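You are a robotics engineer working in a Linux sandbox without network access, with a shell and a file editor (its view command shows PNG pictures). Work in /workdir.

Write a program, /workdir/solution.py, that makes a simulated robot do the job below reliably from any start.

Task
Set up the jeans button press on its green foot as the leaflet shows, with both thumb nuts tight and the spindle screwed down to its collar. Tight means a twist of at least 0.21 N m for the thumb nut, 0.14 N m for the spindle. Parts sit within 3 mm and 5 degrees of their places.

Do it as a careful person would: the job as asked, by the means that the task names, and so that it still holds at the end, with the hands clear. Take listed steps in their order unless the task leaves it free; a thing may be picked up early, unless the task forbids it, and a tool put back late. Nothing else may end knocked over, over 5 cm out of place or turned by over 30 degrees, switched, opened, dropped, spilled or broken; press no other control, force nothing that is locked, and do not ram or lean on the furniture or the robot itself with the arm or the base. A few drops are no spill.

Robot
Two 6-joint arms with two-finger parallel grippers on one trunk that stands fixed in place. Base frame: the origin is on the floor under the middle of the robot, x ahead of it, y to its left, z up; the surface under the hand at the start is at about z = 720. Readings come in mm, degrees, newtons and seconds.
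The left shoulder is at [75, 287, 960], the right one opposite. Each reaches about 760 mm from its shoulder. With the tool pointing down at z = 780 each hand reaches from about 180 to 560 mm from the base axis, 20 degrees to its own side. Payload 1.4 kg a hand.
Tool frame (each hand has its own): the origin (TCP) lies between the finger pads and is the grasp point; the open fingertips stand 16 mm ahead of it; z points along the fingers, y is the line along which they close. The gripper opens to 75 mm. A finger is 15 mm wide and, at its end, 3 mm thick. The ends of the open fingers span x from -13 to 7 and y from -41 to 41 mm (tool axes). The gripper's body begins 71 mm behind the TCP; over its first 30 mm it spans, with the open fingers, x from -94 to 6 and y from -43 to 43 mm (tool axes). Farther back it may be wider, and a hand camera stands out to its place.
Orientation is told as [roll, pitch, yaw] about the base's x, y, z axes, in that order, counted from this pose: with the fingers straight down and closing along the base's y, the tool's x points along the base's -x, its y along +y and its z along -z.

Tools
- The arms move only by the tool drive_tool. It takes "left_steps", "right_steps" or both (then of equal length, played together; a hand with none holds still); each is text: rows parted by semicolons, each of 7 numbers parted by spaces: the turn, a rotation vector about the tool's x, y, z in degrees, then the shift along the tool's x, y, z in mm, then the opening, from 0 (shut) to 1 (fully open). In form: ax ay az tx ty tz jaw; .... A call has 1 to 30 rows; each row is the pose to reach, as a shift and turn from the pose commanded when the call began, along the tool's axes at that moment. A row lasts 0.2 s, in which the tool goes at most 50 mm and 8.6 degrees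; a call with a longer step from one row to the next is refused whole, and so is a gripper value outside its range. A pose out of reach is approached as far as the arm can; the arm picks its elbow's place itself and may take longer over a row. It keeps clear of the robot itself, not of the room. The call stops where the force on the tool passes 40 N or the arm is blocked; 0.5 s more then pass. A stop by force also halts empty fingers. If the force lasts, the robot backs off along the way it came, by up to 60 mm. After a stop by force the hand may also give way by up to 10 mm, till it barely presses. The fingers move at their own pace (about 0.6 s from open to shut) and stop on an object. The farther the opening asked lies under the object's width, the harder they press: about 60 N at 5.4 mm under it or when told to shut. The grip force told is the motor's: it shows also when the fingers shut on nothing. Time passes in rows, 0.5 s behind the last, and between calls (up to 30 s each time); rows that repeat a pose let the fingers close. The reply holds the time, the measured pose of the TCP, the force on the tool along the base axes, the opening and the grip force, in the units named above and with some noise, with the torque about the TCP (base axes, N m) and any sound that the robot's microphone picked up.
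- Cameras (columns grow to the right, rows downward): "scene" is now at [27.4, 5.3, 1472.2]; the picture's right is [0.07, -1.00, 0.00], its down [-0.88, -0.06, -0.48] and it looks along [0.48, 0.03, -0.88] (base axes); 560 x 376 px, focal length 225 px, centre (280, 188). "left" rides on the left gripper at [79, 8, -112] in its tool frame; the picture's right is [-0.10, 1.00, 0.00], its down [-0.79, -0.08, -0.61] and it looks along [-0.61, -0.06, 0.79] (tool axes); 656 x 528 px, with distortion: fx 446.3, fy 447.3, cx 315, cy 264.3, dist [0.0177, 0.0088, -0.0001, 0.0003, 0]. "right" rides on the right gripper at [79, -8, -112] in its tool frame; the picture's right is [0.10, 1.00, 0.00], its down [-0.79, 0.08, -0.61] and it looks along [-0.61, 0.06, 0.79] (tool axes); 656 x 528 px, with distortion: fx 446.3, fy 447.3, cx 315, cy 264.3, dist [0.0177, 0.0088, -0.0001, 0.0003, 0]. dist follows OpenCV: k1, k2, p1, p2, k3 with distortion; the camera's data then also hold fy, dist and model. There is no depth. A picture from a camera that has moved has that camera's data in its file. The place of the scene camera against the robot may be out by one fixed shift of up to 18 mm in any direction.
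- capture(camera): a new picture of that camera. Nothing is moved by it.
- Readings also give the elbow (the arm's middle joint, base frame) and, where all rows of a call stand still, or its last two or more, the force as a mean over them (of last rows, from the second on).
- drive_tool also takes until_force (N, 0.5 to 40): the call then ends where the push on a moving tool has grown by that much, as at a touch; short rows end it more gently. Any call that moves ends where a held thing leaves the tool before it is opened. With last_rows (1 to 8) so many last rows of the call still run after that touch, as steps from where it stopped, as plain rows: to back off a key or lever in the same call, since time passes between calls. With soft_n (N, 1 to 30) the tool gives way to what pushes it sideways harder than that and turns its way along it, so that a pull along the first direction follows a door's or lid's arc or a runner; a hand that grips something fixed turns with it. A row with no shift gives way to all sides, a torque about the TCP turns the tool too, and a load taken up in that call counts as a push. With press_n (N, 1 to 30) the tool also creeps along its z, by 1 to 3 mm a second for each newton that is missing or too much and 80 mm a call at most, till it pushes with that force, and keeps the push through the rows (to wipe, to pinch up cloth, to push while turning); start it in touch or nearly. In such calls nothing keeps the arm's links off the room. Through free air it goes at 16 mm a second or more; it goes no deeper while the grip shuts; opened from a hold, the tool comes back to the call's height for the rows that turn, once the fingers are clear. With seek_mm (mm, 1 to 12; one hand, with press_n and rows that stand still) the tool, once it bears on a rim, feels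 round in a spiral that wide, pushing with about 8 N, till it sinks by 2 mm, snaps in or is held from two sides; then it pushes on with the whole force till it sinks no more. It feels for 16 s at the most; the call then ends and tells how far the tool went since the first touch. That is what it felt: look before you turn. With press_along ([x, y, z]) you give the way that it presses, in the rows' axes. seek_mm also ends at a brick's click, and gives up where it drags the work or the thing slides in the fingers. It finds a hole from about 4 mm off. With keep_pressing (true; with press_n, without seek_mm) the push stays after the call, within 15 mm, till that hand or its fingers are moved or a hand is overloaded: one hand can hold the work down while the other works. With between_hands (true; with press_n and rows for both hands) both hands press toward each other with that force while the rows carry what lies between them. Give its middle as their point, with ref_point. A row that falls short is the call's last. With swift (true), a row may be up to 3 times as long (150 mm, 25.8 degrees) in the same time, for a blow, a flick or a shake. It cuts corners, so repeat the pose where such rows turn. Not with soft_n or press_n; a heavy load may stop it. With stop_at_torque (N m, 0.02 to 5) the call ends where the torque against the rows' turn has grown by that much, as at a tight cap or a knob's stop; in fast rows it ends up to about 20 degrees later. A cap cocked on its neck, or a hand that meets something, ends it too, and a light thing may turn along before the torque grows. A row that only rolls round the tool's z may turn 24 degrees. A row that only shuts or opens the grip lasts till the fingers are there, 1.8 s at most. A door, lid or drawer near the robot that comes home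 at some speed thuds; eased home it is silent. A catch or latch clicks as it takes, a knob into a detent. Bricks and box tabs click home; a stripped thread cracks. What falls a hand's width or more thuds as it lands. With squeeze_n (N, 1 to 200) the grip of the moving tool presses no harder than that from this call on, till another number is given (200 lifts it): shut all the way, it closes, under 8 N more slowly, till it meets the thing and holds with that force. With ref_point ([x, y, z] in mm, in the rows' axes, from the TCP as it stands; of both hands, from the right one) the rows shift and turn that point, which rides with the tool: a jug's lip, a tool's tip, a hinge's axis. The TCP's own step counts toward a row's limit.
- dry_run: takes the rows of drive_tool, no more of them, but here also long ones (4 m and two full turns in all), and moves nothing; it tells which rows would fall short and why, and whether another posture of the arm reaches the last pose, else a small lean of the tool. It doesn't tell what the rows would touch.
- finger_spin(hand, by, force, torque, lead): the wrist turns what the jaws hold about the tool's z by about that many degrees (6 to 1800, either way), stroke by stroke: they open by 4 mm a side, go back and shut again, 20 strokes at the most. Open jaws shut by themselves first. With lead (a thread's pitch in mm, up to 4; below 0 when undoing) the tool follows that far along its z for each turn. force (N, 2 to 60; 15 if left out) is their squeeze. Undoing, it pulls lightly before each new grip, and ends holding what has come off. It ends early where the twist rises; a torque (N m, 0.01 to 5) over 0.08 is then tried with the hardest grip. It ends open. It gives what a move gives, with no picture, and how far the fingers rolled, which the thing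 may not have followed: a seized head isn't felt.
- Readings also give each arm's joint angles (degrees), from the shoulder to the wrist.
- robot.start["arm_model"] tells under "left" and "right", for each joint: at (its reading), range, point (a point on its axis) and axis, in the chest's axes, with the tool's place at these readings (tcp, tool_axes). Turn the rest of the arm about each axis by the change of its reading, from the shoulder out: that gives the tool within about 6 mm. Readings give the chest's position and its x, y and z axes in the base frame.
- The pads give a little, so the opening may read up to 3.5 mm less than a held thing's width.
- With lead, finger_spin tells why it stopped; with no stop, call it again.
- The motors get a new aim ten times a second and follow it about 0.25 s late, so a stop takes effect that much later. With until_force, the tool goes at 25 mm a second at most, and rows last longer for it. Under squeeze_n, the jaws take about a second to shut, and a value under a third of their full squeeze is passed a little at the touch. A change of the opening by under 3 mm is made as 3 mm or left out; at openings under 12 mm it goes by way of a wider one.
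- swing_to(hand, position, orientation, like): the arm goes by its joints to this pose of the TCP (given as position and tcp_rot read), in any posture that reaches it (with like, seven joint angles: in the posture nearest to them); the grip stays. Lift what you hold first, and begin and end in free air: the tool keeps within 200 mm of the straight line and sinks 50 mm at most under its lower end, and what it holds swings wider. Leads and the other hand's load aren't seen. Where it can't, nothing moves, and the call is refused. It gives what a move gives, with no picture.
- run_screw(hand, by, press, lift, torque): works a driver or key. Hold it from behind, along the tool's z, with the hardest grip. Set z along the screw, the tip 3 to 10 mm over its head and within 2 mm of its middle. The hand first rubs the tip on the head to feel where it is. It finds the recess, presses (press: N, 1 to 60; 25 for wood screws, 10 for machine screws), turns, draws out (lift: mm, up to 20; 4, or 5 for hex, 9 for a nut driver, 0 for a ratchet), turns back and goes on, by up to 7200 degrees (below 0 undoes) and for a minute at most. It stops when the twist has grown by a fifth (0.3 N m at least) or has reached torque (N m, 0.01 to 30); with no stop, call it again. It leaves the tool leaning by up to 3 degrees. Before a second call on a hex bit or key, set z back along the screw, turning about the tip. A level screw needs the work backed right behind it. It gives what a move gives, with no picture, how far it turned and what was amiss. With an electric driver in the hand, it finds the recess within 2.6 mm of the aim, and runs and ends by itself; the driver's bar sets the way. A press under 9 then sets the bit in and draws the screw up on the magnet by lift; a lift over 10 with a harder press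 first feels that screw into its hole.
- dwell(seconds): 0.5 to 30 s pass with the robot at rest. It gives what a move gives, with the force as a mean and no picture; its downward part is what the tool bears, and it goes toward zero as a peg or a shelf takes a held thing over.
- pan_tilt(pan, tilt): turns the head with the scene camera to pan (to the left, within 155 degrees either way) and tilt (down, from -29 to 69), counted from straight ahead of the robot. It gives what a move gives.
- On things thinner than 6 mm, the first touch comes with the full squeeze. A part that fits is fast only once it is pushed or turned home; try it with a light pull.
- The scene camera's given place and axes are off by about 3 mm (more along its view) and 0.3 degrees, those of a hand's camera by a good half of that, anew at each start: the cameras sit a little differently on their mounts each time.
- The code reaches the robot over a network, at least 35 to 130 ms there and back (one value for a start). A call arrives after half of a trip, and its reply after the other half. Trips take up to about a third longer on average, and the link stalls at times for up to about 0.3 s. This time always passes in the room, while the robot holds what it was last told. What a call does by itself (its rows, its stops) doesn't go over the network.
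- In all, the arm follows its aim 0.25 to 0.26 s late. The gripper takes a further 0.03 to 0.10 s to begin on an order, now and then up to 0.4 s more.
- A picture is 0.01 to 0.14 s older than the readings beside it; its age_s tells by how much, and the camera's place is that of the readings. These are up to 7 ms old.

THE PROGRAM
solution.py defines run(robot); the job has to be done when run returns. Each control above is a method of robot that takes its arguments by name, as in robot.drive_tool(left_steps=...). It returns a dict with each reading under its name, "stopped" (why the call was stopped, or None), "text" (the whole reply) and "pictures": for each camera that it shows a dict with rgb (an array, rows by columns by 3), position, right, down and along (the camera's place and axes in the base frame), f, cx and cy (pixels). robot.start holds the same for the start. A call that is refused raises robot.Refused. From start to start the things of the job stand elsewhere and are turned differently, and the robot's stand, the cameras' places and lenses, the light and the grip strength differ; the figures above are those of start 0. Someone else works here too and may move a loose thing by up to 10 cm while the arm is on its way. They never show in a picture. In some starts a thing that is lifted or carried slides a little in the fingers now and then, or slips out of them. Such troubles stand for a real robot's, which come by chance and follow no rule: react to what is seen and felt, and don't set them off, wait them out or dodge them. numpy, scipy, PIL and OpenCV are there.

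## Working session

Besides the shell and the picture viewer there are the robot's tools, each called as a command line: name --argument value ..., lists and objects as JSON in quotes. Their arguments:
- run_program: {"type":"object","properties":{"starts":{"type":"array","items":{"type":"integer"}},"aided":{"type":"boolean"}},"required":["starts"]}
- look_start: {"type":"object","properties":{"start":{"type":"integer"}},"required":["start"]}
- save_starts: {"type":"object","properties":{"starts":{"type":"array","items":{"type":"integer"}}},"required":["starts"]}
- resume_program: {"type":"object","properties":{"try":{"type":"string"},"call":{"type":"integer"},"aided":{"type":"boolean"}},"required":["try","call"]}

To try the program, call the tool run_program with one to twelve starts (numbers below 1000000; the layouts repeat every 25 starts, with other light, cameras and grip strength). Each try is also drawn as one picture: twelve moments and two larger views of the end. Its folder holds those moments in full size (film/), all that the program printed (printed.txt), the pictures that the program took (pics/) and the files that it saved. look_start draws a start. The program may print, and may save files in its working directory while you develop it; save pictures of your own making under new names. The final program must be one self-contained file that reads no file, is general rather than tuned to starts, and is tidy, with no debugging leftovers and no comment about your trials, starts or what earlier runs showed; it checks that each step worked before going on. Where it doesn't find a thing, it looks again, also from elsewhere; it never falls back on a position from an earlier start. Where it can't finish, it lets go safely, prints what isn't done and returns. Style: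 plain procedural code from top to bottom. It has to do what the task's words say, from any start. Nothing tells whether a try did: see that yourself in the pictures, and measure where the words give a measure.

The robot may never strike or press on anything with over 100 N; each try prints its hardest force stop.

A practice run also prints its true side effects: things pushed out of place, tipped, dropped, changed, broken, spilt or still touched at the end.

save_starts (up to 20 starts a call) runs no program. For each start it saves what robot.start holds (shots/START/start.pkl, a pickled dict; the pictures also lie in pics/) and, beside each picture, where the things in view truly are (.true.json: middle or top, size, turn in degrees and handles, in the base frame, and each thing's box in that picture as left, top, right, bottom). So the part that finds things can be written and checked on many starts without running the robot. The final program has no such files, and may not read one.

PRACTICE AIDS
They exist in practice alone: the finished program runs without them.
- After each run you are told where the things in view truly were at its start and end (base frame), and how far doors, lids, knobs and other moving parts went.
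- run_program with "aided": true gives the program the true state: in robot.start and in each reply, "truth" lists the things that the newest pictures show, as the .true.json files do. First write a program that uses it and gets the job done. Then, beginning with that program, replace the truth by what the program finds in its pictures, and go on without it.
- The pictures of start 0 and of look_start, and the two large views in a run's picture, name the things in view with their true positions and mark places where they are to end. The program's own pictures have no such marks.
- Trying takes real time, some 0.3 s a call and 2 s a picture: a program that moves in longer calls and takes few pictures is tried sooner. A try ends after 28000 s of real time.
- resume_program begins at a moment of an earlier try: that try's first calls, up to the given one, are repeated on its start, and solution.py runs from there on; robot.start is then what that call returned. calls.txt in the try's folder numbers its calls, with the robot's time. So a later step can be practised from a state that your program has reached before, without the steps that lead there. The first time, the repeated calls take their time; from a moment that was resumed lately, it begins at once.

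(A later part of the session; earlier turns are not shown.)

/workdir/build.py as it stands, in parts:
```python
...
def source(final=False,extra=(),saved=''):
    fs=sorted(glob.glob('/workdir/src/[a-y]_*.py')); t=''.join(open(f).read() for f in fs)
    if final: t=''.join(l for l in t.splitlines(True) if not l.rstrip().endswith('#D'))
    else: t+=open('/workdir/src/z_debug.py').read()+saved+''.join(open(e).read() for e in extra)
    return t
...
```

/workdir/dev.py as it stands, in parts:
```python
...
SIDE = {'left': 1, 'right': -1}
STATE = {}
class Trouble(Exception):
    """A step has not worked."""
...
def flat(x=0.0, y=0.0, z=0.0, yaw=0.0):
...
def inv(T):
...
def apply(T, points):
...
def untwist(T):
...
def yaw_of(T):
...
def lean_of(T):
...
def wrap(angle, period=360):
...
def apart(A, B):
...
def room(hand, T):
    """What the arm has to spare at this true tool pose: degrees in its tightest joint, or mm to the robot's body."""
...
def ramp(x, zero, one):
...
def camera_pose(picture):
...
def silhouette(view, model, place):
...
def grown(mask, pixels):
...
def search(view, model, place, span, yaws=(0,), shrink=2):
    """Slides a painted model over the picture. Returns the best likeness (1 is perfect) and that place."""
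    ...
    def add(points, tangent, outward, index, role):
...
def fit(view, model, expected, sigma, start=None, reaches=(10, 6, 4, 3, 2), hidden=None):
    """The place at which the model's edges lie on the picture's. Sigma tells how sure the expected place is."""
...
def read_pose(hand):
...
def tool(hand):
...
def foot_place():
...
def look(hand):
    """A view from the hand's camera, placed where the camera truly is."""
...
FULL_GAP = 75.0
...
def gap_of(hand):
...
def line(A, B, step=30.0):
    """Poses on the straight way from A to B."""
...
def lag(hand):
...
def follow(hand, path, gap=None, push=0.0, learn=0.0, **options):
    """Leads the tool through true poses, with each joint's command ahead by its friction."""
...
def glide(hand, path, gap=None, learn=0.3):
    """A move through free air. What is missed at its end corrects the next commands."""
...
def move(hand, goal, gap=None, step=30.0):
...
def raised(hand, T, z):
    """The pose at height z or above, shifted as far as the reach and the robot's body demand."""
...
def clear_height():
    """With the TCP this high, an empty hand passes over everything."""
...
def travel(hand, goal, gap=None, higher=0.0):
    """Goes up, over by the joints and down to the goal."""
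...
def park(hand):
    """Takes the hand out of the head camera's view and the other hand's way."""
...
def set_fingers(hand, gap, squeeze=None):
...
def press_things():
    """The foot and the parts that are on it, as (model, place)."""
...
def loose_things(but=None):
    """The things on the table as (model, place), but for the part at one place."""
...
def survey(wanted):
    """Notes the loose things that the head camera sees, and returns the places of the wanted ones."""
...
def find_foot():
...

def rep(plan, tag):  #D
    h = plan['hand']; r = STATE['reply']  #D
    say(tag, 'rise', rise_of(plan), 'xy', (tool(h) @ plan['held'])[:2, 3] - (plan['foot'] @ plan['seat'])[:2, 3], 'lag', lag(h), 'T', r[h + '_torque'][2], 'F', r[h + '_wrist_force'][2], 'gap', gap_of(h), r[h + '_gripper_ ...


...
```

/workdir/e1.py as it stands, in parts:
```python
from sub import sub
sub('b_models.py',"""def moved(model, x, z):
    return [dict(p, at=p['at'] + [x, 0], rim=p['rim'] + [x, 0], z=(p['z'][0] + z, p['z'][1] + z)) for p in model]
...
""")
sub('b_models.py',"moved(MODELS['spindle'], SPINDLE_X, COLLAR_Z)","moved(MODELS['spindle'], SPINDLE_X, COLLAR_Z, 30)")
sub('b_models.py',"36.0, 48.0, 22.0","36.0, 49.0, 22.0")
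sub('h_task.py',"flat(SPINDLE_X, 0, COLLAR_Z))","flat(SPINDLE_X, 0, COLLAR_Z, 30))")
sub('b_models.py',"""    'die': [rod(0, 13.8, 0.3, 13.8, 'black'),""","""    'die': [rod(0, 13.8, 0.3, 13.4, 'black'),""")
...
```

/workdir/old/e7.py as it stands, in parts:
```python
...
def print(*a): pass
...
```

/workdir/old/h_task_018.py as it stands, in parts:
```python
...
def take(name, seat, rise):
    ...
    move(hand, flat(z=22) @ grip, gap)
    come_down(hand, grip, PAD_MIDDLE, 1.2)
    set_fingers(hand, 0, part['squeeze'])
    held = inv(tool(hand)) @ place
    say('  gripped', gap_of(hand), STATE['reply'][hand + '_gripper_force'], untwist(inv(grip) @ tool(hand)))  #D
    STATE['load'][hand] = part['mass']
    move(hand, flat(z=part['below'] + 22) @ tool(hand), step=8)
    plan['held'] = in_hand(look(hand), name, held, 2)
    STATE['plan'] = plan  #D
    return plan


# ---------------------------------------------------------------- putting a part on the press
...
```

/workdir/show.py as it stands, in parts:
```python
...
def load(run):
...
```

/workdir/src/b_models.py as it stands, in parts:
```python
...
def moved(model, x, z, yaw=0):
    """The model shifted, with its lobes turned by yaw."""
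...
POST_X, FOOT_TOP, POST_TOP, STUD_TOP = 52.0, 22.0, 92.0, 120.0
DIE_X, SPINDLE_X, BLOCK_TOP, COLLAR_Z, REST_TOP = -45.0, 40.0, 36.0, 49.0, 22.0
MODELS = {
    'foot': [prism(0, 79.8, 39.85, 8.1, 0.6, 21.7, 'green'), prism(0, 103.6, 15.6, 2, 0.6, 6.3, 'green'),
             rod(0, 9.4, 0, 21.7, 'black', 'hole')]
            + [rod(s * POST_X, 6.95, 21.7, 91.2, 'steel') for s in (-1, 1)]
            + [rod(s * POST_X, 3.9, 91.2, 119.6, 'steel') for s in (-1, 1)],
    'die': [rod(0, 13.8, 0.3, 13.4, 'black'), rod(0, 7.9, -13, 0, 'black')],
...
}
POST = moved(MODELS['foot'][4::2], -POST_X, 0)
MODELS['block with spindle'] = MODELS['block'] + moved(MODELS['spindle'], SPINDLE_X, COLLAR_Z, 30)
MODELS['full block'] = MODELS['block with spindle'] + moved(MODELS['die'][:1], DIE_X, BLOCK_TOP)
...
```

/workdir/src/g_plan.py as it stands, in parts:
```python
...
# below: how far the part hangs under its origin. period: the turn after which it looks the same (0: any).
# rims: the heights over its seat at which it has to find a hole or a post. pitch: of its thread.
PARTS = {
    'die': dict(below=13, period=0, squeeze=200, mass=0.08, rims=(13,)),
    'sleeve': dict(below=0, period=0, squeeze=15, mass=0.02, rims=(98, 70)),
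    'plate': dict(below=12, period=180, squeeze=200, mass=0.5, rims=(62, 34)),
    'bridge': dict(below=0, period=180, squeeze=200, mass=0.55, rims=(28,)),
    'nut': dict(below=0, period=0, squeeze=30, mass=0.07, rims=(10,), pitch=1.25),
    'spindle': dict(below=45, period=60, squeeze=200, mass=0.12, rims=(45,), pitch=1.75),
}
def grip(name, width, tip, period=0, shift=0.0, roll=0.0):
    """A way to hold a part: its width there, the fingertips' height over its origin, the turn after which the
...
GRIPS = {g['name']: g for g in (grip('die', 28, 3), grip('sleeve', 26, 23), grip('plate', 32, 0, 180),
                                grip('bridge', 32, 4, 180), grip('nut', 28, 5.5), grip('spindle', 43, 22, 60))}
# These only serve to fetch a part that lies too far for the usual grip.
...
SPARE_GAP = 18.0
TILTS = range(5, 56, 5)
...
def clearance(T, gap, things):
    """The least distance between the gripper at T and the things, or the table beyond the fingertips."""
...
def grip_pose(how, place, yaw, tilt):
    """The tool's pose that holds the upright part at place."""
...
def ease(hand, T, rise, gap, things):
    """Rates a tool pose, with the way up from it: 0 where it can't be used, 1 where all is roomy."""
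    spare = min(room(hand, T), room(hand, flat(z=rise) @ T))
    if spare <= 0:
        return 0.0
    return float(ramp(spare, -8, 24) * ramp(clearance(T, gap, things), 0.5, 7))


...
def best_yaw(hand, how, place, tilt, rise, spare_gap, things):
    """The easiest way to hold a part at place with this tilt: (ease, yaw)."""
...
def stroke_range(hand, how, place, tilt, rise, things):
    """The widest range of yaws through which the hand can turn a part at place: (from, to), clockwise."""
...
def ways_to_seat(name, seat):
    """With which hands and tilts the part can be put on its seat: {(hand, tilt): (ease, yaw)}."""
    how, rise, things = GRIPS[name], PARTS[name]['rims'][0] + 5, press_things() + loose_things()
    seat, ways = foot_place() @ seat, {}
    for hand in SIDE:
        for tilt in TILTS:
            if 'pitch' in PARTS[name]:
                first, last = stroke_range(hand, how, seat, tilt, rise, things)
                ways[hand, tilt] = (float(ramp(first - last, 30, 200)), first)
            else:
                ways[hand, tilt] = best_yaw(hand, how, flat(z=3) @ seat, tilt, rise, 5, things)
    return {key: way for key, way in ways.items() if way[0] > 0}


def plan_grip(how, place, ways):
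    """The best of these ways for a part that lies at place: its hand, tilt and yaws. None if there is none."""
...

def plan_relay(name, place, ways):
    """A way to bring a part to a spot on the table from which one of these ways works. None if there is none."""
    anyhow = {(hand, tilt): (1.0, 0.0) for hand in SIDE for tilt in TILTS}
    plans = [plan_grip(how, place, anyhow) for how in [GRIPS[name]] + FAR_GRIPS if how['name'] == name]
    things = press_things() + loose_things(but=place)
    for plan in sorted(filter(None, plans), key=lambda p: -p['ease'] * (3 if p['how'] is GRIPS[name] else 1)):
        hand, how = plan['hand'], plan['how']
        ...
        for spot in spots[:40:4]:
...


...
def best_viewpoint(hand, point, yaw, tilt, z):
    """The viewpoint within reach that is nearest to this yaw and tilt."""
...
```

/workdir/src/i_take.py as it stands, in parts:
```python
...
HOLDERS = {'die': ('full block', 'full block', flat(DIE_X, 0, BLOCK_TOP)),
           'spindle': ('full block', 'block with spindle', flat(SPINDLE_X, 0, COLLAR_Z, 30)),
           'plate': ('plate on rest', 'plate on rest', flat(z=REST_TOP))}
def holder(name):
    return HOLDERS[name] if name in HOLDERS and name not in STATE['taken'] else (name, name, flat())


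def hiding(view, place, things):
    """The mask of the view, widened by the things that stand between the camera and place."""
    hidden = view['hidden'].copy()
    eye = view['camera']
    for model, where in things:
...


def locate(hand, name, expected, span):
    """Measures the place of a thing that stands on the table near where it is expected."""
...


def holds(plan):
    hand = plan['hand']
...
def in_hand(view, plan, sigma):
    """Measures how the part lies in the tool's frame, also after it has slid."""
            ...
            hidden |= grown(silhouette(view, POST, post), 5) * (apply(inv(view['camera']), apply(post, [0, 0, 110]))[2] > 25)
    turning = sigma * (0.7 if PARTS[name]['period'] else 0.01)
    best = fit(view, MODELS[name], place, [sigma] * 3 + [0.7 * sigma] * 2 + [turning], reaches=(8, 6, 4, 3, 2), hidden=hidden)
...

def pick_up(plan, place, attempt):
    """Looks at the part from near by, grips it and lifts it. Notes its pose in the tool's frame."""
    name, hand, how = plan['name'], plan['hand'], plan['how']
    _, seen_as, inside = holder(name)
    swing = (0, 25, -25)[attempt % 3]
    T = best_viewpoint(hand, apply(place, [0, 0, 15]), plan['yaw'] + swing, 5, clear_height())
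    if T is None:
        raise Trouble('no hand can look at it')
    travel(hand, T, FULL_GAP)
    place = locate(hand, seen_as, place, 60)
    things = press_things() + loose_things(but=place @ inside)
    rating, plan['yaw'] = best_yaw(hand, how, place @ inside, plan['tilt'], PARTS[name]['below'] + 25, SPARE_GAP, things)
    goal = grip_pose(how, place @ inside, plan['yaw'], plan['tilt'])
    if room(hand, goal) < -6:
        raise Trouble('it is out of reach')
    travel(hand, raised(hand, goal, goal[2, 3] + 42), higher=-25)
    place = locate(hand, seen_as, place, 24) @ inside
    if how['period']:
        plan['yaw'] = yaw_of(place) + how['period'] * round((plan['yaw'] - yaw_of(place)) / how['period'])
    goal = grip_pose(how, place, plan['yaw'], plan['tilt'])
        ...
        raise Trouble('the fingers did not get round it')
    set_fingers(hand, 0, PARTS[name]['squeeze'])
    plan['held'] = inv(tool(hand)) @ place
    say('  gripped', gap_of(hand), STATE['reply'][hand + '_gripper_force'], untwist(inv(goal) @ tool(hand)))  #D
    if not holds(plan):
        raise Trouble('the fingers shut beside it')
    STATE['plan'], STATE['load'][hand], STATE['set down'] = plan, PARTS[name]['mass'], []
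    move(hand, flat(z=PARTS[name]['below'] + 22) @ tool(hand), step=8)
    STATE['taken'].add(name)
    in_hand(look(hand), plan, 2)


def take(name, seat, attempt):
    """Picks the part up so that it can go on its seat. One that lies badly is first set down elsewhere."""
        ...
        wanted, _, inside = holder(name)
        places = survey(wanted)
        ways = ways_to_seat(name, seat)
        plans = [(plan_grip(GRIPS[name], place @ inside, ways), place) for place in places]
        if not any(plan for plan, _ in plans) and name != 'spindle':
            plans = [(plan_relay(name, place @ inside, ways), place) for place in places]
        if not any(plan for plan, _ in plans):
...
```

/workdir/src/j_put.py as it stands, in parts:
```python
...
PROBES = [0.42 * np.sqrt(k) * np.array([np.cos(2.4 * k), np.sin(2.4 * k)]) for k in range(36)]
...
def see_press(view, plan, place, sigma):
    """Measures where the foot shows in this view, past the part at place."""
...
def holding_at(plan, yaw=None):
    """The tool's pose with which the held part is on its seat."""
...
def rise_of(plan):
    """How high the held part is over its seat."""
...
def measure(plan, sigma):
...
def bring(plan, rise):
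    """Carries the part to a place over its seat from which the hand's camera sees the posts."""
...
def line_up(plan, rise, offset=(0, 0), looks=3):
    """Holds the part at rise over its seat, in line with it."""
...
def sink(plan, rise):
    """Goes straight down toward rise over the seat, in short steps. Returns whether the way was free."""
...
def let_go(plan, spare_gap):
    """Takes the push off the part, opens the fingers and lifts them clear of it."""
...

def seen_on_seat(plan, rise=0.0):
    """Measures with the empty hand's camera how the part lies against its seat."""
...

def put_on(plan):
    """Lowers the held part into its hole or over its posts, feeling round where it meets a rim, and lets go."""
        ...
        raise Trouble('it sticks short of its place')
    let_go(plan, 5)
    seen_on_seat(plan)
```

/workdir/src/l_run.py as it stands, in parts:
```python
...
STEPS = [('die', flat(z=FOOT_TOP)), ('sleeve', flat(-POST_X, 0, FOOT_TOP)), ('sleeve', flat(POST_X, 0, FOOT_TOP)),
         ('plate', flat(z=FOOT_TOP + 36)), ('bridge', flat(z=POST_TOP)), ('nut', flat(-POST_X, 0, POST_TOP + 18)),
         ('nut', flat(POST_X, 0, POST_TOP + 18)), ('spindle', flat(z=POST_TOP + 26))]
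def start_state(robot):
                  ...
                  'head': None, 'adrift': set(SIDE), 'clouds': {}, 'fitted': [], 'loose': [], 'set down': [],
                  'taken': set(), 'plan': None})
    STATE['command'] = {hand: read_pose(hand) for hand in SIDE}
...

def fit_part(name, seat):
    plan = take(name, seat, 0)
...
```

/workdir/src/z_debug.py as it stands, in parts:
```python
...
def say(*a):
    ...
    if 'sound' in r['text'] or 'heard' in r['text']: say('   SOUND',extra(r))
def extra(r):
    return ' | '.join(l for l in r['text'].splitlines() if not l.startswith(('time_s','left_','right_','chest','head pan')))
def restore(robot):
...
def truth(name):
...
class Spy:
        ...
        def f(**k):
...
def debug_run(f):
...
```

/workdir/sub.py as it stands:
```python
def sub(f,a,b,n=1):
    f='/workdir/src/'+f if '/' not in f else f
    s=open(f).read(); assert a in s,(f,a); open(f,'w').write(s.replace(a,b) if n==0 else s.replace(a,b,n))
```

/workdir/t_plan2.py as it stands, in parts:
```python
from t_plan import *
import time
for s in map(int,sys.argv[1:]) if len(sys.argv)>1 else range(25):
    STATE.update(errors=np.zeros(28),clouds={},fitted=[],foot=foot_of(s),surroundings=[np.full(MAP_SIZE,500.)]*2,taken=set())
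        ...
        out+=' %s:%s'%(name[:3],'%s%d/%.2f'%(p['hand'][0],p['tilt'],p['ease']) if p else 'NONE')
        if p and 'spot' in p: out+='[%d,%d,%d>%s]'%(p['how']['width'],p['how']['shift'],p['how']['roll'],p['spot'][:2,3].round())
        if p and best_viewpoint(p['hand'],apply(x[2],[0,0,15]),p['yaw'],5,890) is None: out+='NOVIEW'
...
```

View /workdir/v/a.png

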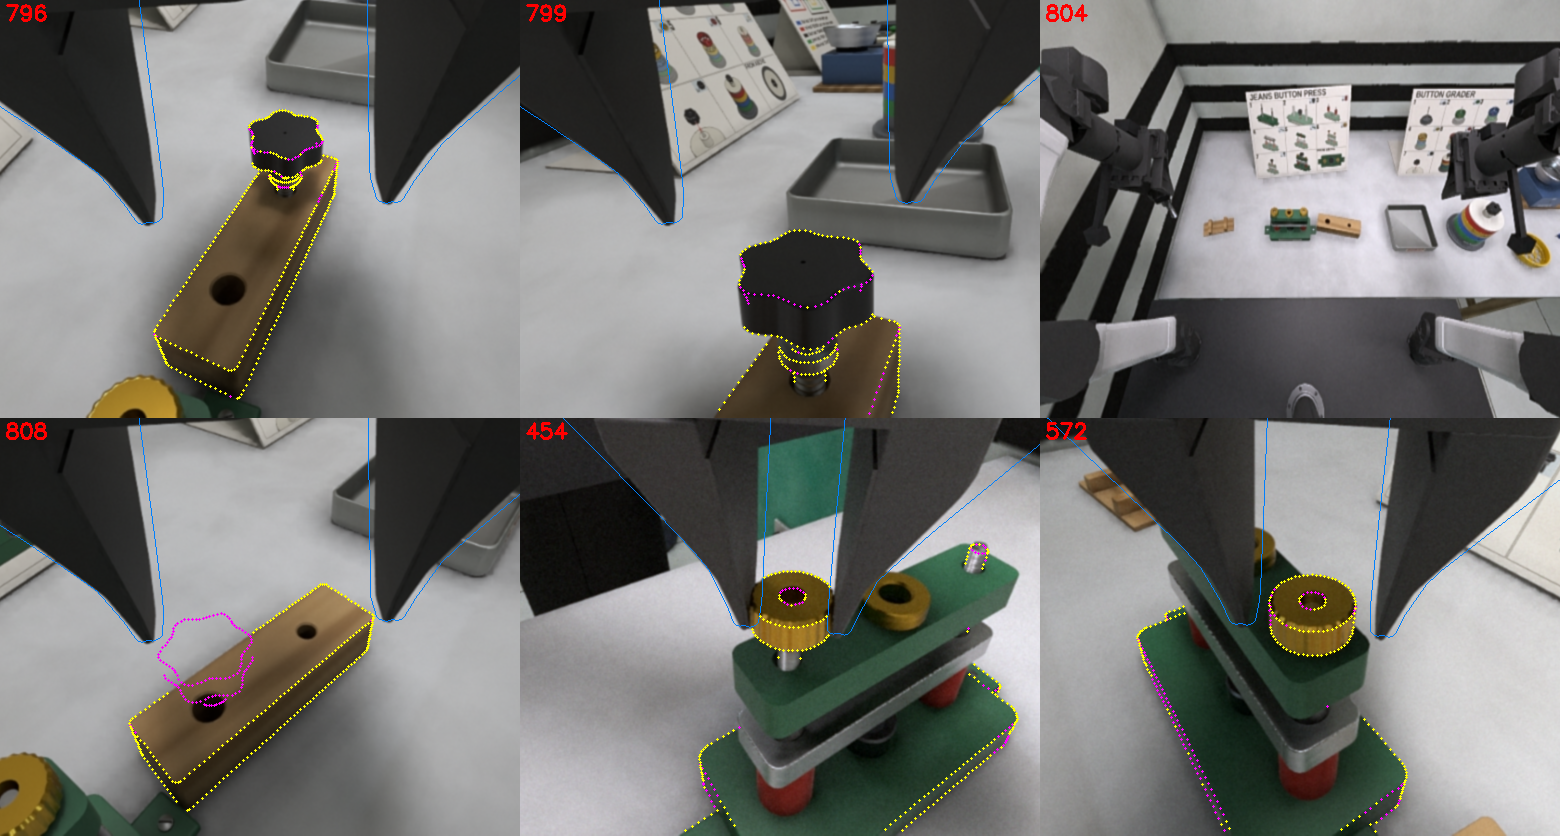

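```bash
cd /workdir
cat > src/k_screw.py <<'E'


# ---------------------------------------------------------------- screwing

STROKE_GAP = 14.0


def arc(plan, start, end, rise, pitch=0.0):
    """Tool poses that turn about the thread's axis from one yaw to another."""
    yaws = np.linspace(start, end, int(np.ceil(abs(end - start) / 7.5)) + 1)[1:]
    return [flat(z=rise + pitch * (yaw - start) / 360) @ holding_at(plan, yaw) for yaw in yaws]


def turn_through(plan, start, end, rise, push=0.0):
    """Turns the held part clockwise along its thread. Returns the twist that the wrist reads at the end."""
    stopped = follow(plan['hand'], arc(plan, start, end, rise, PARTS[plan['name']]['pitch']), push=push)
    if stopped or not holds(plan):
        raise Trouble(stopped or 'it has slipped out of the fingers')
    return STATE['reply'][plan['hand'] + '_torque'][2]


def start_thread(plan):
    """Sets the held part on its thread and turns it till a light pull doesn't take it off. Returns its rise."""
    hand, rim = plan['hand'], PARTS[plan['name']]['rims'][0]
    first, last = stroke_range(hand, plan['how'], foot_place() @ plan['seat'], plan['tilt'], rim + 5, press_things())
    plan['seat_yaw'] = first
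    bring(plan, rim + 4)
    for offset in PROBES[:14]:
        line_up(plan, rim + 4, offset, 2)
        sink(plan, -5)
        turn_through(plan, first, last, rise_of(plan), push=4)
        rise = rise_of(plan)
        rep(plan, 'turned')  #D
        follow(hand, line(tool(hand), flat(z=8) @ tool(hand), 2))
        rep(plan, 'pulled')  #D
        measure(plan, 0.5)
        if rise_of(plan) < min(rise + 4.5, rim + 2):
            rise = rise_of(plan) - 1
            let_go(plan, STROKE_GAP)
            return rise
        move(hand, flat(z=rim + 12) @ holding_at(plan, last))
        glide(hand, arc(plan, last, first, rim + 12))
    raise Trouble('its thread does not take')


def plan_strokes(name, seat, busy):
    """The hand and tilt that give the longest strokes."""
    ways = ways_to_seat(name, seat)
    hand, tilt = max(ways, key=lambda way: ways[way][0] * (1 - abs(way[1] - 15) / 300) * (1.1 if way[0] == busy else 1))
    how = GRIPS[name]
    first, last = stroke_range(hand, how, foot_place() @ seat, tilt, PARTS[name]['rims'][0] + 5, press_things())
    say('strokes', hand, tilt, first, last)  #D
    return dict(name=name, how=how, hand=hand, tilt=tilt, seat=seat, foot=foot_place(), seat_yaw=first,
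                first=first, last=last, held=inv(grip_pose(how, flat(), 0, tilt)))


def screw_down(name, seat, rise, busy):
    """Turns a part that sits on its thread, stroke by stroke, until it is down and tight.

    The fingers' squeeze limits the twist, as they slip. It is raised until the wrist reads enough."""
    plan, part = plan_strokes(name, seat, busy), PARTS[name]
    hand, first, last = plan['hand'], plan['first'], plan['last']
    if hand != busy:
        park(busy)
    travel(hand, flat(z=rise + 25) @ holding_at(plan), plan['how']['width'] + STROKE_GAP)
    advance = part['pitch'] * (first - last) / 360
    squeeze, idle, unseen, spent = part['turning'], [0.1], 0, 0.0
    start = rise = rise_seen(plan, rise)
    move(hand, flat(z=rise) @ holding_at(plan), step=8)
    while spent < start + 6 + 6 * advance:
        STATE['plan'] = plan
        set_fingers(hand, 0, squeeze)
        near = rise < advance + 1
        yaws = np.linspace(first, last, int((first - last) / 35) + 2 if near else 2)
        for a, b in zip(yaws, yaws[1:]):
            wrench = turn_through(plan, a, b, max(rise - advance * (first - a) / (first - last), 0))
            say('  twist', wrench, 'squeeze', squeeze, STATE['reply'][hand + '_gripper_force'], 'gap', gap_of(hand), 'rise', rise, rise_of(plan))  #D
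            if near and wrench > np.median(idle) + part['tight'] + 0.08:
                let_go(plan, STROKE_GAP)
                if rise_seen(plan, 0) > 1.6:
                    raise Trouble('it is tight before it is down')
                return
        if not near:
            idle.append(wrench)
        elif wrench > np.median(idle) + 0.5 * part['tight'] or spent > start + 1.5:
            squeeze *= 1.3
        set_fingers(hand, plan['how']['width'] + STROKE_GAP)
        STATE['plan'] = None
        rise, spent, unseen = max(rise - advance, 0), spent + advance, unseen + 1
        glide(hand, arc(plan, last, first, rise))
        if unseen > 3 or (unseen > 1 and rise < 3):
            rise, unseen = rise_seen(plan, rise), 0
    raise Trouble('it turns without getting tight')
E
cat > e2.py <<'E'
from sub import sub
sub('g_plan.py',"""    'nut': dict(below=0, period=0, squeeze=30, mass=0.07, rims=(10,), pitch=1.25),
    'spindle': dict(below=45, period=60, squeeze=200, mass=0.12, rims=(45,), pitch=1.75),""",
"""    'nut': dict(below=0, period=0, squeeze=30, mass=0.07, rims=(10,), pitch=1.25, tight=0.21, turning=32),
    'spindle': dict(below=45, period=60, squeeze=200, mass=0.12, rims=(45,), pitch=1.75, tight=0.14, turning=15),""")
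sub('g_plan.py',"# rims: the heights over its seat at which it has to find a hole or a post. pitch: of its thread.","# rims: the heights over its seat at which it has to find a hole or a post. pitch: of its thread.\n# tight: the twist that it needs, in N m. squeeze, turning: the grip for carrying and for turning it, in N.")
sub('g_plan.py',"grip('spindle', 43, 22, 60)","grip('spindle', 50, 22)")
sub('b_models.py',"""POST = moved(""","""MODELS['spindle'] = moved(MODELS['spindle'], 0, 0, 30)
POST = moved(""")
sub('b_models.py',"SPINDLE_X, COLLAR_Z, 30)","SPINDLE_X, COLLAR_Z)")
sub('i_take.py',"flat(SPINDLE_X, 0, COLLAR_Z, 30)","flat(SPINDLE_X, 0, COLLAR_Z)")
sub('i_take.py',"""    return HOLDERS[name] if name in HOLDERS and name not in STATE['taken'] else (name, name, flat())
""","""    return HOLDERS[name] if name in HOLDERS and not STATE['set down'] else (name, name, flat())


def upper(name):
    \"\"\"A part's model without the pin or shank that sticks in a hole.\"\"\"
    return [p for p in MODELS[name] if p['z'][1] > 0 or p['kind'] == 'cover']


def post_mask(view, place):
    \"\"\"The mask of the view, widened by a post that stands between the camera and place.\"\"\"
    hidden, eye = view['hidden'].copy(), view['camera']
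    for post in (foot_place() @ flat(side * POST_X) for side in (-1, 1)):
        if 20 < apart(post, place) and apart(post, eye) < apart(place, eye) and apply(inv(eye) @ post, [0, 0, 110])[2] > 25:
            hidden |= grown(silhouette(view, POST, post), 5)
    return hidden
""")
s=open('src/i_take.py').read()
a=s.index("    hidden = view['hidden'].copy()\n    for post in"); b=s.index("    turning = sigma")
s=s[:a]+"    hidden = post_mask(view, place)\n"+s[b:]
s=s.replace("""    set_fingers(hand, 0, PARTS[name]['squeeze'])
    plan['held'] = inv(tool(hand)) @ place
""","""    STATE['plan'] = plan
    set_fingers(hand, 0, PARTS[name]['squeeze'])
    plan['held'] = inv(tool(hand)) @ place
""").replace("""    STATE['plan'], STATE['load'][hand], STATE['set down'] = plan, PARTS[name]['mass'], []
""","""    STATE['load'][hand] = PARTS[name]['mass']
""").replace("""    STATE['taken'].add(name)
    in_hand(look(hand), plan, 2)
""","""    in_hand(look(hand), plan, 2)
    STATE['set down'] = []
""")
open('src/i_take.py','w').write(s)
s=open('src/j_put.py').read()
a=s.index('def seen_on_seat'); b=s.index('def put_on')
s=s[:a]+'''def seen_on_seat(plan, rises):
    """Looks with the empty hand's camera for the part at about these heights. Returns its pose against its seat."""
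    name, view = plan['name'], look(plan['hand'])
    see_press(view, plan, flat(z=rises[0]) @ plan['foot'] @ plan['seat'], 1)
    seat, period = plan['foot'] @ plan['seat'], PARTS[name]['period']
    sigma = [1.5, 1.5, 4, 2, 2, {0: 0.01, 60: 8, 180: 1.5}[period]]
    fits = [fit(view, upper(name), seat @ flat(z=rise, yaw=yaw), sigma, reaches=(10, 8, 6, 4, 3, 2), hidden=post_mask(view, seat))
            for rise in rises for yaw in (range(0, 60, 12) if period == 60 else [0])]
    found = max(fits, key=lambda f: f['share'] * (f['good'] > 15))
    say('  seen', name, round(found['share'], 2), found['good'], untwist(inv(seat) @ found['place']), 'TRUE', [t for t in truth(name) if np.hypot(*(t[0][:2] - seat[:2, 3])) < 30])  #D
    return inv(seat) @ found['place'] if found['share'] > 0.42 and found['good'] > 15 else None


def rise_seen(plan, rise):
    """How high the part stands over its seat, where it has to be in line with it."""
    for _ in range(2):
        seen = seen_on_seat(plan, [rise])
        if seen is not None and apart(seen, flat()) < 3.5 and lean_of(seen) < 5:
            return seen[2, 3]
    raise Trouble('it is not to be seen in its place')


'''+s[b:]
s=s.replace("""    let_go(plan, 5)
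    seen_on_seat(plan)""","""    let_go(plan, 5)
    if rise_seen(plan, 0) > 2.5:
        raise Trouble('it stands short of its place')
""")
open('src/j_put.py','w').write(s)
s=open('src/l_run.py').read()
a=s.index('def fit_part')
s=s[:a].replace("'taken': set(), ","")+'''def recover():
    """After a trouble, fingers that hold nothing firmly open and rise."""
    plan = STATE['plan']
    if plan and not (holds(plan) and 'seat' in plan and STATE['load'][plan['hand']]):
        let_go(plan, 8)


def fit_part(name, seat):
    """Tries until the part is on its seat."""
    for attempt in range(5):
        try:
            plan = STATE['plan'] or take(name, seat, attempt)
            if 'pitch' in PARTS[name]:
                screw_down(name, seat, start_thread(plan), plan['hand'])
            else:
                put_on(plan)
            STATE['fitted'].append((name, seat))
            return
        except Trouble as trouble:
            print('The %s: %s.' % (name, trouble))
            say('TROUBLE', name, trouble, truth(name))  #D
            recover()
    raise Trouble('the %s is not in its place' % name)


def run(robot):
    start_state(robot)
    find_foot()
    for name, seat in STEPS:
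        fit_part(name, seat)
    for hand in SIDE:
        park(hand)
    say('DONE')  #D
'''
open('src/l_run.py','w').write(s)
open('src/z_debug.py','a').close()
sub('z_debug.py','def extra(r):','''def rep(plan, tag):
    h = plan['hand']; r = STATE['reply']
    say(tag, 'rise', rise_of(plan), 'xy', (tool(h) @ plan['held'])[:2, 3] - (plan['foot'] @ plan['seat'])[:2, 3], 'lag', lag(h), 'T', r[h + '_torque'][2], 'F', r[h + '_wrist_force'][2], 'gap', gap_of(h), r[h + '_gripper_force'])
def extra(r):''')
E
python3 e2.py
cat > x9.py <<'E'
def run(robot):
    restore(robot); STATE['plan']=None
    fit_part(*STEPS[7])
    for hand in SIDE: park(hand)
run=debug_run(run)
E
grep -n "^790\|^789\|^791" runs/029_start0/calls.txt | cut -c1-100; python3 build.py x9.py at=029_start0:790
```

```text
789:789 1179.7 s capture
790:790 1180.5 s drive_tool
791:791 1183.4 s drive_tool
1618 lines
```

resume_program --try "029_start0" --call 790 --aided true

```text
start 0: the program ran to its end; ended at 1317 s after 75 calls; force stops 0; side effects: none; picture: runs/030_start0/film.png
truly, at the start (base frame, mm): cup die middle [437.0, -98.0, 756.0], turned -97.0 degrees; punch plate middle [431.0, 342.0, 743.0], turned -79.0 degrees; bridge middle [257.0, 10.0, 733.0], turned 108.0 degrees; spring sleeve middle [541.0, 149.0, 738.0], turned 28.0 degrees; spring sleeve middle [396.0, 216.0, 738.0], turned -64.0 degrees; thumb nut middle [375.0, -266.0, 728.0], turned -21.0 degrees; thumb nut middle [299.0, -253.0, 728.0], turned 111.0 degrees; spindle middle [426.0, -183.0, 765.0], turned -97.0 degrees; die block middle [431.0, -143.0, 738.0], turned -97.0 degrees; scrap tray middle [417.0, -425.0, 737.0], turned -90.0 degrees; plate rest middle [431.0, 342.0, 731.0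], turned -79.0 degrees
truly, at the end (base frame, mm): punch plate middle [416.0, 50.0, 779.0], turned 90.0 degrees; bridge middle [417.0, 49.0, 825.0], turned 89.0 degrees; thumb nut middle [387.0, -263.0, 728.0], turned -16.0 degrees; spindle middle [425.0, -184.0, 766.0], turned -116.0 degrees; die block middle [430.0, -144.0, 738.0], turned -97.0 degrees; scrap tray middle [417.0, -425.0, 737.0], turned -90.0 degrees; leaflet middle [752.0, 8.0, 853.0], turned -85.0 degrees; clamp nut middle [407.0, -650.0, 869.0], turned -90.0 degrees; grader lid middle [407.0, -650.0, 844.0], turned -90.0 degrees; red sieve middle [407.0, -650.0, 822.0], turned -90.0 degrees; cracked sieve middle [407.0, -650.0, 801.0], turned -90.0 degrees
4.58}
[814 1236]   locate block with spindle 0.86 0.74 269 [ 422.2 -138.7  721.2] [0.7 2.6 1.2 0.  0.  0.7]
[817 1239]   locate block with spindle 0.89 0.58 118 [ 420.6 -140.2  720.5] [ 1.6 -1.4 -0.7 -0.2 -0.  -0.6]
[819 1242]     down 0 [-0.  -0.4  0.3] 0.35
[820 1244]   gripped 42.7 59.3 [-0.5  0.   0.2 -0.4 -0.  -0.3]
The spindle: the fingers shut beside it.
[820 1244] TROUBLE spindle the fingers shut beside it [([426.0, -183.0, 766.0], -106.0, 0)]
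[825 1252] survey full b 0.89 [ 420. -138.] plate  0.73 [419. 347.]
[825 1252] plan {'ease': 0.73, 'name': 'spindle', 'hand': 'left', 'tilt': 35, 'yaw': -56.0, 'seat_yaw': 54.58}
[829 1259]   locate block with spindle 0.76 0.16 16 [ 417.8 -185.4  720.9] [47.2  3.1  0.9 -0.  -0.   1. ]
The spindle: it is not where it was seen.
[829 1259] TROUBLE spindle it is not where it was seen [([425.0, -183.0, 766.0], -115.0, 0)]
[831 1263] survey full b 0.89 [ 419. -139.] plate  0.72 [419. 347.]
[831 1263] plan {'ease': 0.73, 'name': 'spindle', 'hand': 'left', 'tilt': 35, 'yaw': -56.0, 'seat_yaw': 54.58}
[835 1270]   locate block with spindle 0.82 0.74 274 [ 421.6 -140.1  720.9] [ 0.9  2.4  0.9 -0.   0.   0.4]
[838 1274]   locate block with spindle 0.87 0.59 133 [ 419.6 -139.8  721.7] [-0.1 -2.   0.7 -0.1 -0.   0.3]
[843 1283]     down 3 [-0.1 -0.2 -0.4] 0.6
[844 1284]   gripped 42.7 59.8 [ 0.5 -0.5  0.7 -0.4  0.1  0.4]
The spindle: the fingers shut beside it.
[844 1284] TROUBLE spindle the fingers shut beside it [([425.0, -183.0, 766.0], -115.0, 0)]
[849 1293] survey full b 0.89 [ 420. -138.] plate  0.73 [419. 347.]
[849 1293] plan {'ease': 0.73, 'name': 'spindle', 'hand': 'left', 'tilt': 35, 'yaw': -56.0, 'seat_yaw': 54.58}
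[853 1300]   locate block with spindle 0.86 0.66 245 [ 421.6 -139.7  721.1] [1.4 2.1 1.1 0.1 0.  0.6]
[856 1304]   locate block with spindle 0.87 0.59 134 [ 419.4 -140.   721.8] [ 0.5 -2.2  0.7 -0.1 -0.   0. ]
[861 1313]     down 3 [-0.1  0.2  2.1] 0.43
[862 1314]   gripped 42.7 59.8 [-0.6  0.2 -0.2 -0.3 -0.2  0.4]
The spindle: the fingers shut beside it.
[862 1314] TROUBLE spindle the fingers shut beside it [([425.0, -184.0, 766.0], -116.0, 0)]
Traceback (most recent call last):
  File "solution.py", line 1607, in g
    try: f(Spy(robot))
         ~^^^^^^^^^^^^
  File "solution.py", line 1616, in run
    fit_part(*STEPS[7])
    ~~~~~~~~^^^^^^^^^^^
  File "solution.py", line 1552, in fit_part
    raise Trouble('the %s is not in its place' % name)
<run_path>.Trouble: the spindle is not in its place
```

```bash
cd /workdir; python3 show.py 030 814 829 838
```

```text
(no output)
```

View /workdir/v/a.png

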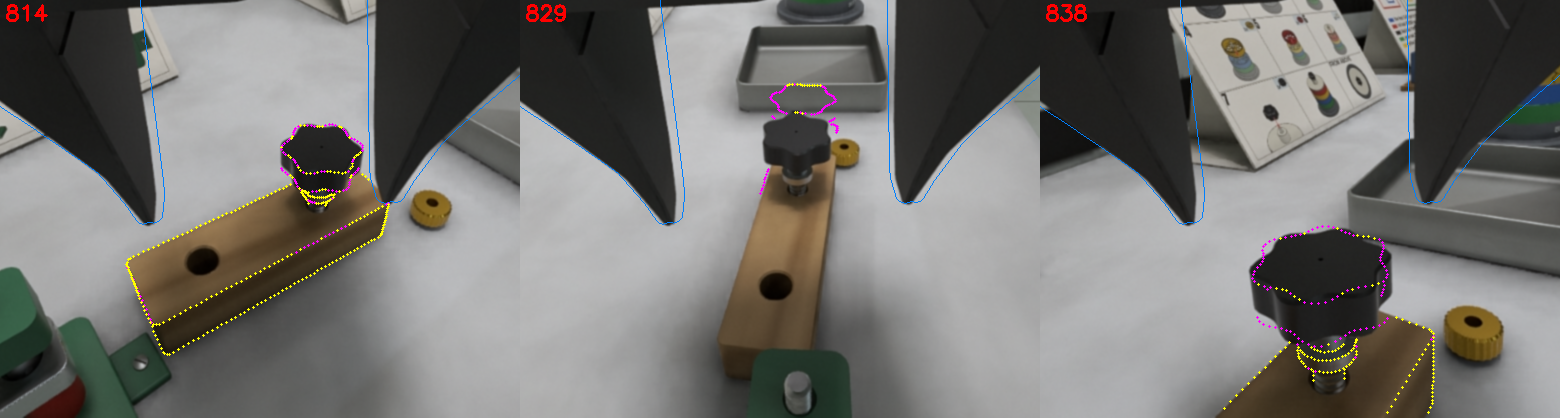

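```bash
cd /workdir
cat > e2.py <<'E'
from sub import sub
sub('g_plan.py',"grip('spindle', 50, 22)","grip('spindle', 46, 22, 60)")
sub('g_plan.py',"tight=0.14, turning=15","tight=0.14, turning=8")
s=open('src/i_take.py').read()
a=s.index('def locate'); b=s.index('def holds')
s=s[:a]+'''def find_near(view, model, expected, span, yaws, sigma, things):
    """The better of two fits: one from the expected place, one from where the colours look most like the model."""
    likeness, start = search(view, model, expected, span, yaws, 4 if span > 40 and len(yaws) > 1 else 2)
    fits = [fit(view, model, T, sigma, reaches=(12, 8, 6, 4, 3, 2), hidden=hiding(view, T, things)) for T in (start, expected)]
    found = max(fits, key=lambda f: f['good'] * f['share'])
    say('  near', round(likeness, 2), [(round(f['share'], 2), f['good']) for f in fits], found['place'][:3, 3], untwist(inv(expected) @ found['place']))  #D
    if likeness < 0.45 or found['share'] < 0.4 or found['good'] < 25:
        raise Trouble('it is not where it was seen')
    return found['place']


def locate(hand, name, expected, span):
    """Measures the place of a part that stands on the table or in its holder, near where it is expected."""
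    view, period = look(hand), PARTS[name]['period']
    _, seen_as, inside = holder(name)
    things = press_things() + loose_things(but=expected)
    if seen_as == name:
        yaws = (-8, -4, 0, 4, 8) if period else (0,)
        return find_near(view, MODELS[name], expected, span, yaws, [8, 8, 2.5, 0.3, 0.3, 5 if period else 0.01], things)
    place = find_near(view, MODELS[seen_as], expected @ inv(inside), span, (-8, -4, 0, 4, 8), [8, 8, 2.5, 0.3, 0.3, 5], things)
    yaws = {0: (0,), 60: range(-30, 30, 10), 180: (-4, 0, 4)}[period]
    part = find_near(view, upper(name), place @ inside, 16, yaws, [2, 2, 1, 0.3, 0.3, 5 if period else 0.01], things)
    return part if name == 'plate' else place @ inside @ flat(yaw=yaw_of(inv(place @ inside) @ part))


'''+s[b:]
a=s.index('def pick_up'); b=s.index("    if how['period']:\n        plan['yaw']")
s=s[:a]+'''def pick_up(plan, place, attempt):
    """Looks at the part from near by, grips it and lifts it. Notes its pose in the tool's frame."""
    name, hand, how = plan['name'], plan['hand'], plan['how']
    unturned = yaw_of(place)
    middle = (place @ inv(holder(name)[2]))[:3, 3] + [0, 0, 15]
    T = best_viewpoint(hand, middle, plan['yaw'] + (0, 25, -25)[attempt % 3], 5, clear_height())
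    if T is None:
        raise Trouble('no hand can look at it')
    travel(hand, T, FULL_GAP)
    place = locate(hand, name, place, 60)
    things = press_things() + loose_things(but=place)
    rating, plan['yaw'] = best_yaw(hand, how, place, plan['tilt'], PARTS[name]['below'] + 25, SPARE_GAP, things)
    goal = grip_pose(how, place, plan['yaw'], plan['tilt'])
    if room(hand, goal) < -6:
        raise Trouble('it is out of reach')
    travel(hand, raised(hand, goal, goal[2, 3] + 42), higher=-25)
    place = locate(hand, name, flat(*place[:3, 3], unturned) if name == 'spindle' else place, 24)
'''+s[b:]
s=s.replace("""        places = survey(wanted)
""","""        places = [place @ inside for place in survey(wanted)]
""").replace("plan_grip(GRIPS[name], place @ inside, ways)","plan_grip(GRIPS[name], place, ways)").replace("plan_relay(name, place @ inside, ways)","plan_relay(name, place, ways)")
open('src/i_take.py','w').write(s)
sub('k_screw.py',"""    say('strokes'""","""    last = first - 60 * ((first - last) // 60) if how['period'] and first - last >= 60 else last
    say('strokes'""")
sub('k_screw.py',"int((first - last) / 35) + 2 if near else 2","int((first - last) / 30) + 2 if near else 2")
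sub('/workdir/t_plan2.py',"import time","import time\n_r=pickle.load(open('shots/0/start.pkl','rb')); STATE['reply']=_r; STATE['mount']={h:inv(read_pose(h))@camera_pose(_r['pictures'][h]) for h in SIDE}; STATE['set down']=[]")
sub('/workdir/t_plan2.py',"        if p and 'spot' in p:","        if p and name=='die': out+='(%d)'%wrap(p['seat_yaw']-yaw_of(foot_place()),180)\n        if p and 'spot' in p:")
E
python3 e2.py; python3 build.py; (time python3 t_plan2.py 0 1 2 3 4 5 6 7 8 9 10 11 12 > v/p1.txt) 2>&1 | grep real & python3 t_plan2.py 13 14 15 16 17 18 19 20 21 22 23 24 > v/p2.txt; wait; cat v/p1.txt v/p2.txt
```

```text
1624 lines
real	0m42.311s
 0 die:l50/0.25(-90) sle:l30/0.87 sle:l30/0.87 pla:l15/0.78 bri:l15/0.88 nut:r15/0.99 nut:l35/0.73 spi:l40/0.59
 1 die:l50/0.26(-90) sle:l30/0.87 sle:l30/0.87 pla:l20/0.58 bri:l20/0.77 nut:l10/0.95 nut:l15/0.97 spi:l55/0.43
 2 die:l50/0.25(-90) sle:l30/0.87 sle:r30/0.83 pla:l15/0.81 bri:l15/0.54 nut:l15/1.00 nut:l25/0.91 spi:l40/0.60
 3 die:l50/0.26(-90) sle:l30/0.87 sle:l40/0.78 pla:l35/0.58 bri:l35/0.70 nut:l40/0.50 nut:l35/0.60 spi:r50/0.36
 4 die:l50/0.26(-90) sle:l30/0.87 sle:l30/0.86 pla:l5/0.55 bri:l20/0.76 nut:l20/0.91 nut:l45/0.66 spi:l35/0.61
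 5 die:r50/0.23(-90) sle:l30/0.87 sle:l30/0.86 pla:l30/0.78[35,0,-24>[370. 140.]] bri:r35/0.83[28,0,0>[370. 140.]] nut:r15/1.00 nut:r30/0.57 spi:r20/0.59
 6 die:r50/0.25(-90) sle:l30/0.87 sle:l30/0.87 pla:l20/0.46[35,0,24>[370.   0.]] bri:l30/0.51 nut:r40/0.51 nut:l50/0.27 spi:r50/0.36
 7 die:l50/0.25(-90) sle:l30/0.87 sle:l30/0.87 pla:l15/0.81 bri:l15/0.76 nut:r15/0.99 nut:l15/0.95 spi:r30/0.56
 8 die:l50/0.25(-90) sle:l30/0.87 sle:l30/0.80 pla:l15/0.82 bri:l15/0.78 nut:r15/1.00 nut:l15/0.95 spi:l35/0.62
 9 die:l50/0.26(-90) sle:r30/0.87 sle:l30/0.87 pla:l35/0.65 bri:l35/0.65 nut:r40/0.51 nut:l45/0.50 spi:r50/0.37
10 die:l50/0.26(-90) sle:r30/0.87 sle:l30/0.87 pla:l15/0.89[35,0,24>[370.   0.]] bri:l35/0.67 nut:r40/0.50 nut:r45/0.15 spi:l55/0.40
11 die:l50/0.26(-90) sle:l30/0.87 sle:l30/0.87 pla:l30/0.63 bri:l35/0.67 nut:l25/0.59 nut:l10/0.96 spi:l55/0.35
12 die:l50/0.25(-90) sle:l30/0.86 sle:l30/0.87 pla:l15/0.79 bri:r30/0.81 nut:l15/0.96 nut:l40/0.70 spi:l50/0.53
13 die:l50/0.26(-90) sle:l30/0.83 pla:l30/0.45 bri:l35/0.71 nut:l40/0.51 nut:l45/0.55 spi:r50/0.37
14 die:r50/0.23(-90) sle:l35/0.82 sle:r40/0.75 pla:l25/0.79[35,0,-24>[370. 120.]] bri:r35/0.77 nut:r15/1.00 nut:r20/0.73 spi:r15/0.74
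15 die:l50/0.26(-90) sle:r30/0.87 sle:r30/0.85 pla:l15/0.80 bri:l15/0.40 nut:r15/0.99 nut:l15/0.96 spi:r30/0.57
16 die:l50/0.26(-90) sle:r30/0.87 sle:l35/0.82 pla:l25/0.74 bri:l25/0.72 nut:l30/0.67 nut:l35/0.70 spi:r50/0.45
17 die:l50/0.26(-90) sle:r30/0.87 sle:r35/0.75 pla:l25/0.48 bri:l15/0.86 nut:r15/1.00 nut:l25/0.86 spi:r30/0.56
18 die:l50/0.26(-90) sle:l30/0.87 sle:l25/0.83 pla:l15/0.88[35,0,24>[350. -40.]] bri:l30/0.59 nut:l25/0.59 nut:l10/0.95 spi:r50/0.29
19 die:l50/0.26(-90) sle:l30/0.87 sle:l30/0.77 pla:l15/0.86[35,0,24>[310. 100.]] bri:l20/0.81 nut:l25/0.65 nut:l35/0.45 spi:l30/0.64
20 die:r50/0.25(-90) sle:l30/0.87 sle:l25/0.83 pla:l20/0.87[35,0,24>[350.  20.]] bri:l35/0.72 nut:l40/0.51 nut:l35/0.63 spi:r50/0.36
21 die:l50/0.26(-90) sle:r30/0.86 sle:l30/0.87 pla:l15/0.80 bri:l15/0.89 nut:l15/1.00 nut:l40/0.69 spi:l55/0.48
22 die:l50/0.26(-90) sle:r30/0.87 sle:l30/0.87 pla:l15/0.80 bri:r35/0.73 nut:r15/1.00 nut:r35/0.54 spi:l40/0.59
23 die:l50/0.27(-90) sle:l30/0.87 sle:l30/0.87 pla:r45/0.74[32,57,0>[370.  80.]] bri:l25/0.90[32,0,0>[370.  80.]] nut:r15/0.99 nut:r30/0.56 spi:r20/0.62
24 die:r50/0.22(-90) sle:r35/0.81 sle:NONE pla:r50/0.24[32,48,0>[290.  20.]] bri:r25/0.85 nut:r15/1.00 nut:r20/0.73 spi:r15/0.75
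```

```bash
cd /workdir; cat > e2.py <<'E'
from sub import sub
sub('g_plan.py',"ramp(clearance(T, gap, things), 0.5, 7))","ramp(clearance(T, gap, things), 0.5, 7 if rise_room else 4.5))") if 0 else None
sub('g_plan.py',"""    return float(ramp(spare, -8, 24) * ramp(clearance(T, gap, things), 0.5, 7))""",
"""    free = clearance(T, gap, things)
    return float(ramp(spare, -8, 24) * ramp(free, 0.5, 4) * ramp(free, -20, 8))""")
sub('g_plan.py',"ways[hand, tilt] = (float(ramp(first - last, 30, 200)), first)","ways[hand, tilt] = (float(ramp(first - last, 30, 130) * ramp(first - last, -900, 220)), first)")
sub('k_screw.py',"""    ways = ways_to_seat(name, seat)
    hand, tilt = max(ways, key=lambda way: ways[way][0] * (1 - abs(way[1] - 15) / 300) * (1.1 if way[0] == busy else 1))
    how = GRIPS[name]
    first, last = stroke_range(hand, how, foot_place() @ seat, tilt, PARTS[name]['rims'][0] + 5, press_things())
""","""    how, options = GRIPS[name], []
    for hand in SIDE:
        for tilt in TILTS:
            first, last = stroke_range(hand, how, foot_place() @ seat, tilt, PARTS[name]['rims'][0] + 5, press_things())
            span = (first - last) // how['period'] * how['period'] if how['period'] else first - last
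            middle = (first + last) / 2
            options.append((min(span, 200) - abs(tilt - 15) + 15 * (hand == busy), hand, tilt, middle + span / 2, middle - span / 2))
    _, hand, tilt, first, last = max(options)
    if first == last:
        raise Trouble('no hand can turn it')
""")
sub('k_screw.py',"""    last = first - 60 * ((first - last) // 60) if how['period'] and first - last >= 60 else last
""","")
E
python3 e2.py; python3 build.py;  python3 t_plan2.py 0 1 3 5 6 > v/p1.txt & python3 t_plan2.py 10 14 18 23 24 > v/p2.txt; wait; cat v/p1.txt v/p2.txt
```

```text
1630 lines
 0 die:l20/0.49(-90) sle:l30/0.87 sle:l30/0.87 pla:l15/0.78 bri:l15/0.88 nut:r15/0.97 nut:l35/0.80 spi:r30/0.80
 1 die:l45/0.43(-90) sle:l30/0.87 sle:l30/0.87 pla:l20/0.58 bri:l20/0.77 nut:l15/0.98 nut:l15/0.95 spi:l55/0.61
 3 die:r30/0.43(-90) sle:l30/0.87 sle:l40/0.78 pla:l35/0.58 bri:l35/0.70 nut:l40/0.72 nut:l35/0.75 spi:r50/0.55
 5 die:r20/0.46(-90) sle:l30/0.87 sle:l30/0.86 pla:l30/0.78[35,0,-24>[370. 140.]] bri:r35/0.83[28,0,0>[370. 140.]] nut:r15/0.98 nut:r30/0.81 spi:r20/0.84
 6 die:r30/0.43(-90) sle:l30/0.87 sle:l30/0.87 pla:l20/0.46[35,0,24>[370.   0.]] bri:l30/0.51 nut:r40/0.73 nut:l50/0.47 spi:r50/0.55
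10 die:r30/0.43(-90) sle:r30/0.87 sle:l30/0.87 pla:l15/0.89[35,0,24>[370.   0.]] bri:l35/0.67 nut:r30/0.72 nut:r45/0.45 spi:l55/0.57
14 die:r20/0.46(-90) sle:l35/0.82 sle:r40/0.75 pla:l25/0.79[35,0,-24>[370. 120.]] bri:r35/0.77 nut:r15/0.98 nut:r15/0.93 spi:r15/0.90
18 die:l50/0.42(-90) sle:l30/0.87 sle:l25/0.86 pla:l15/0.88[35,0,24>[350. -40.]] bri:l30/0.59 nut:l20/0.88 nut:l15/0.96 spi:r50/0.43
23 die:r20/0.46(-90) sle:l30/0.87 sle:l30/0.87 pla:r45/0.74[32,57,0>[370.  80.]] bri:l25/0.90[32,0,0>[370.  80.]] nut:r15/0.98 nut:r30/0.81 spi:r20/0.87
24 die:r20/0.46(-90) sle:r35/0.81 sle:NONE pla:r50/0.31[32,48,0>[290.  20.]] bri:r25/0.85 nut:r15/0.98 nut:r15/0.94 spi:r15/0.92
```

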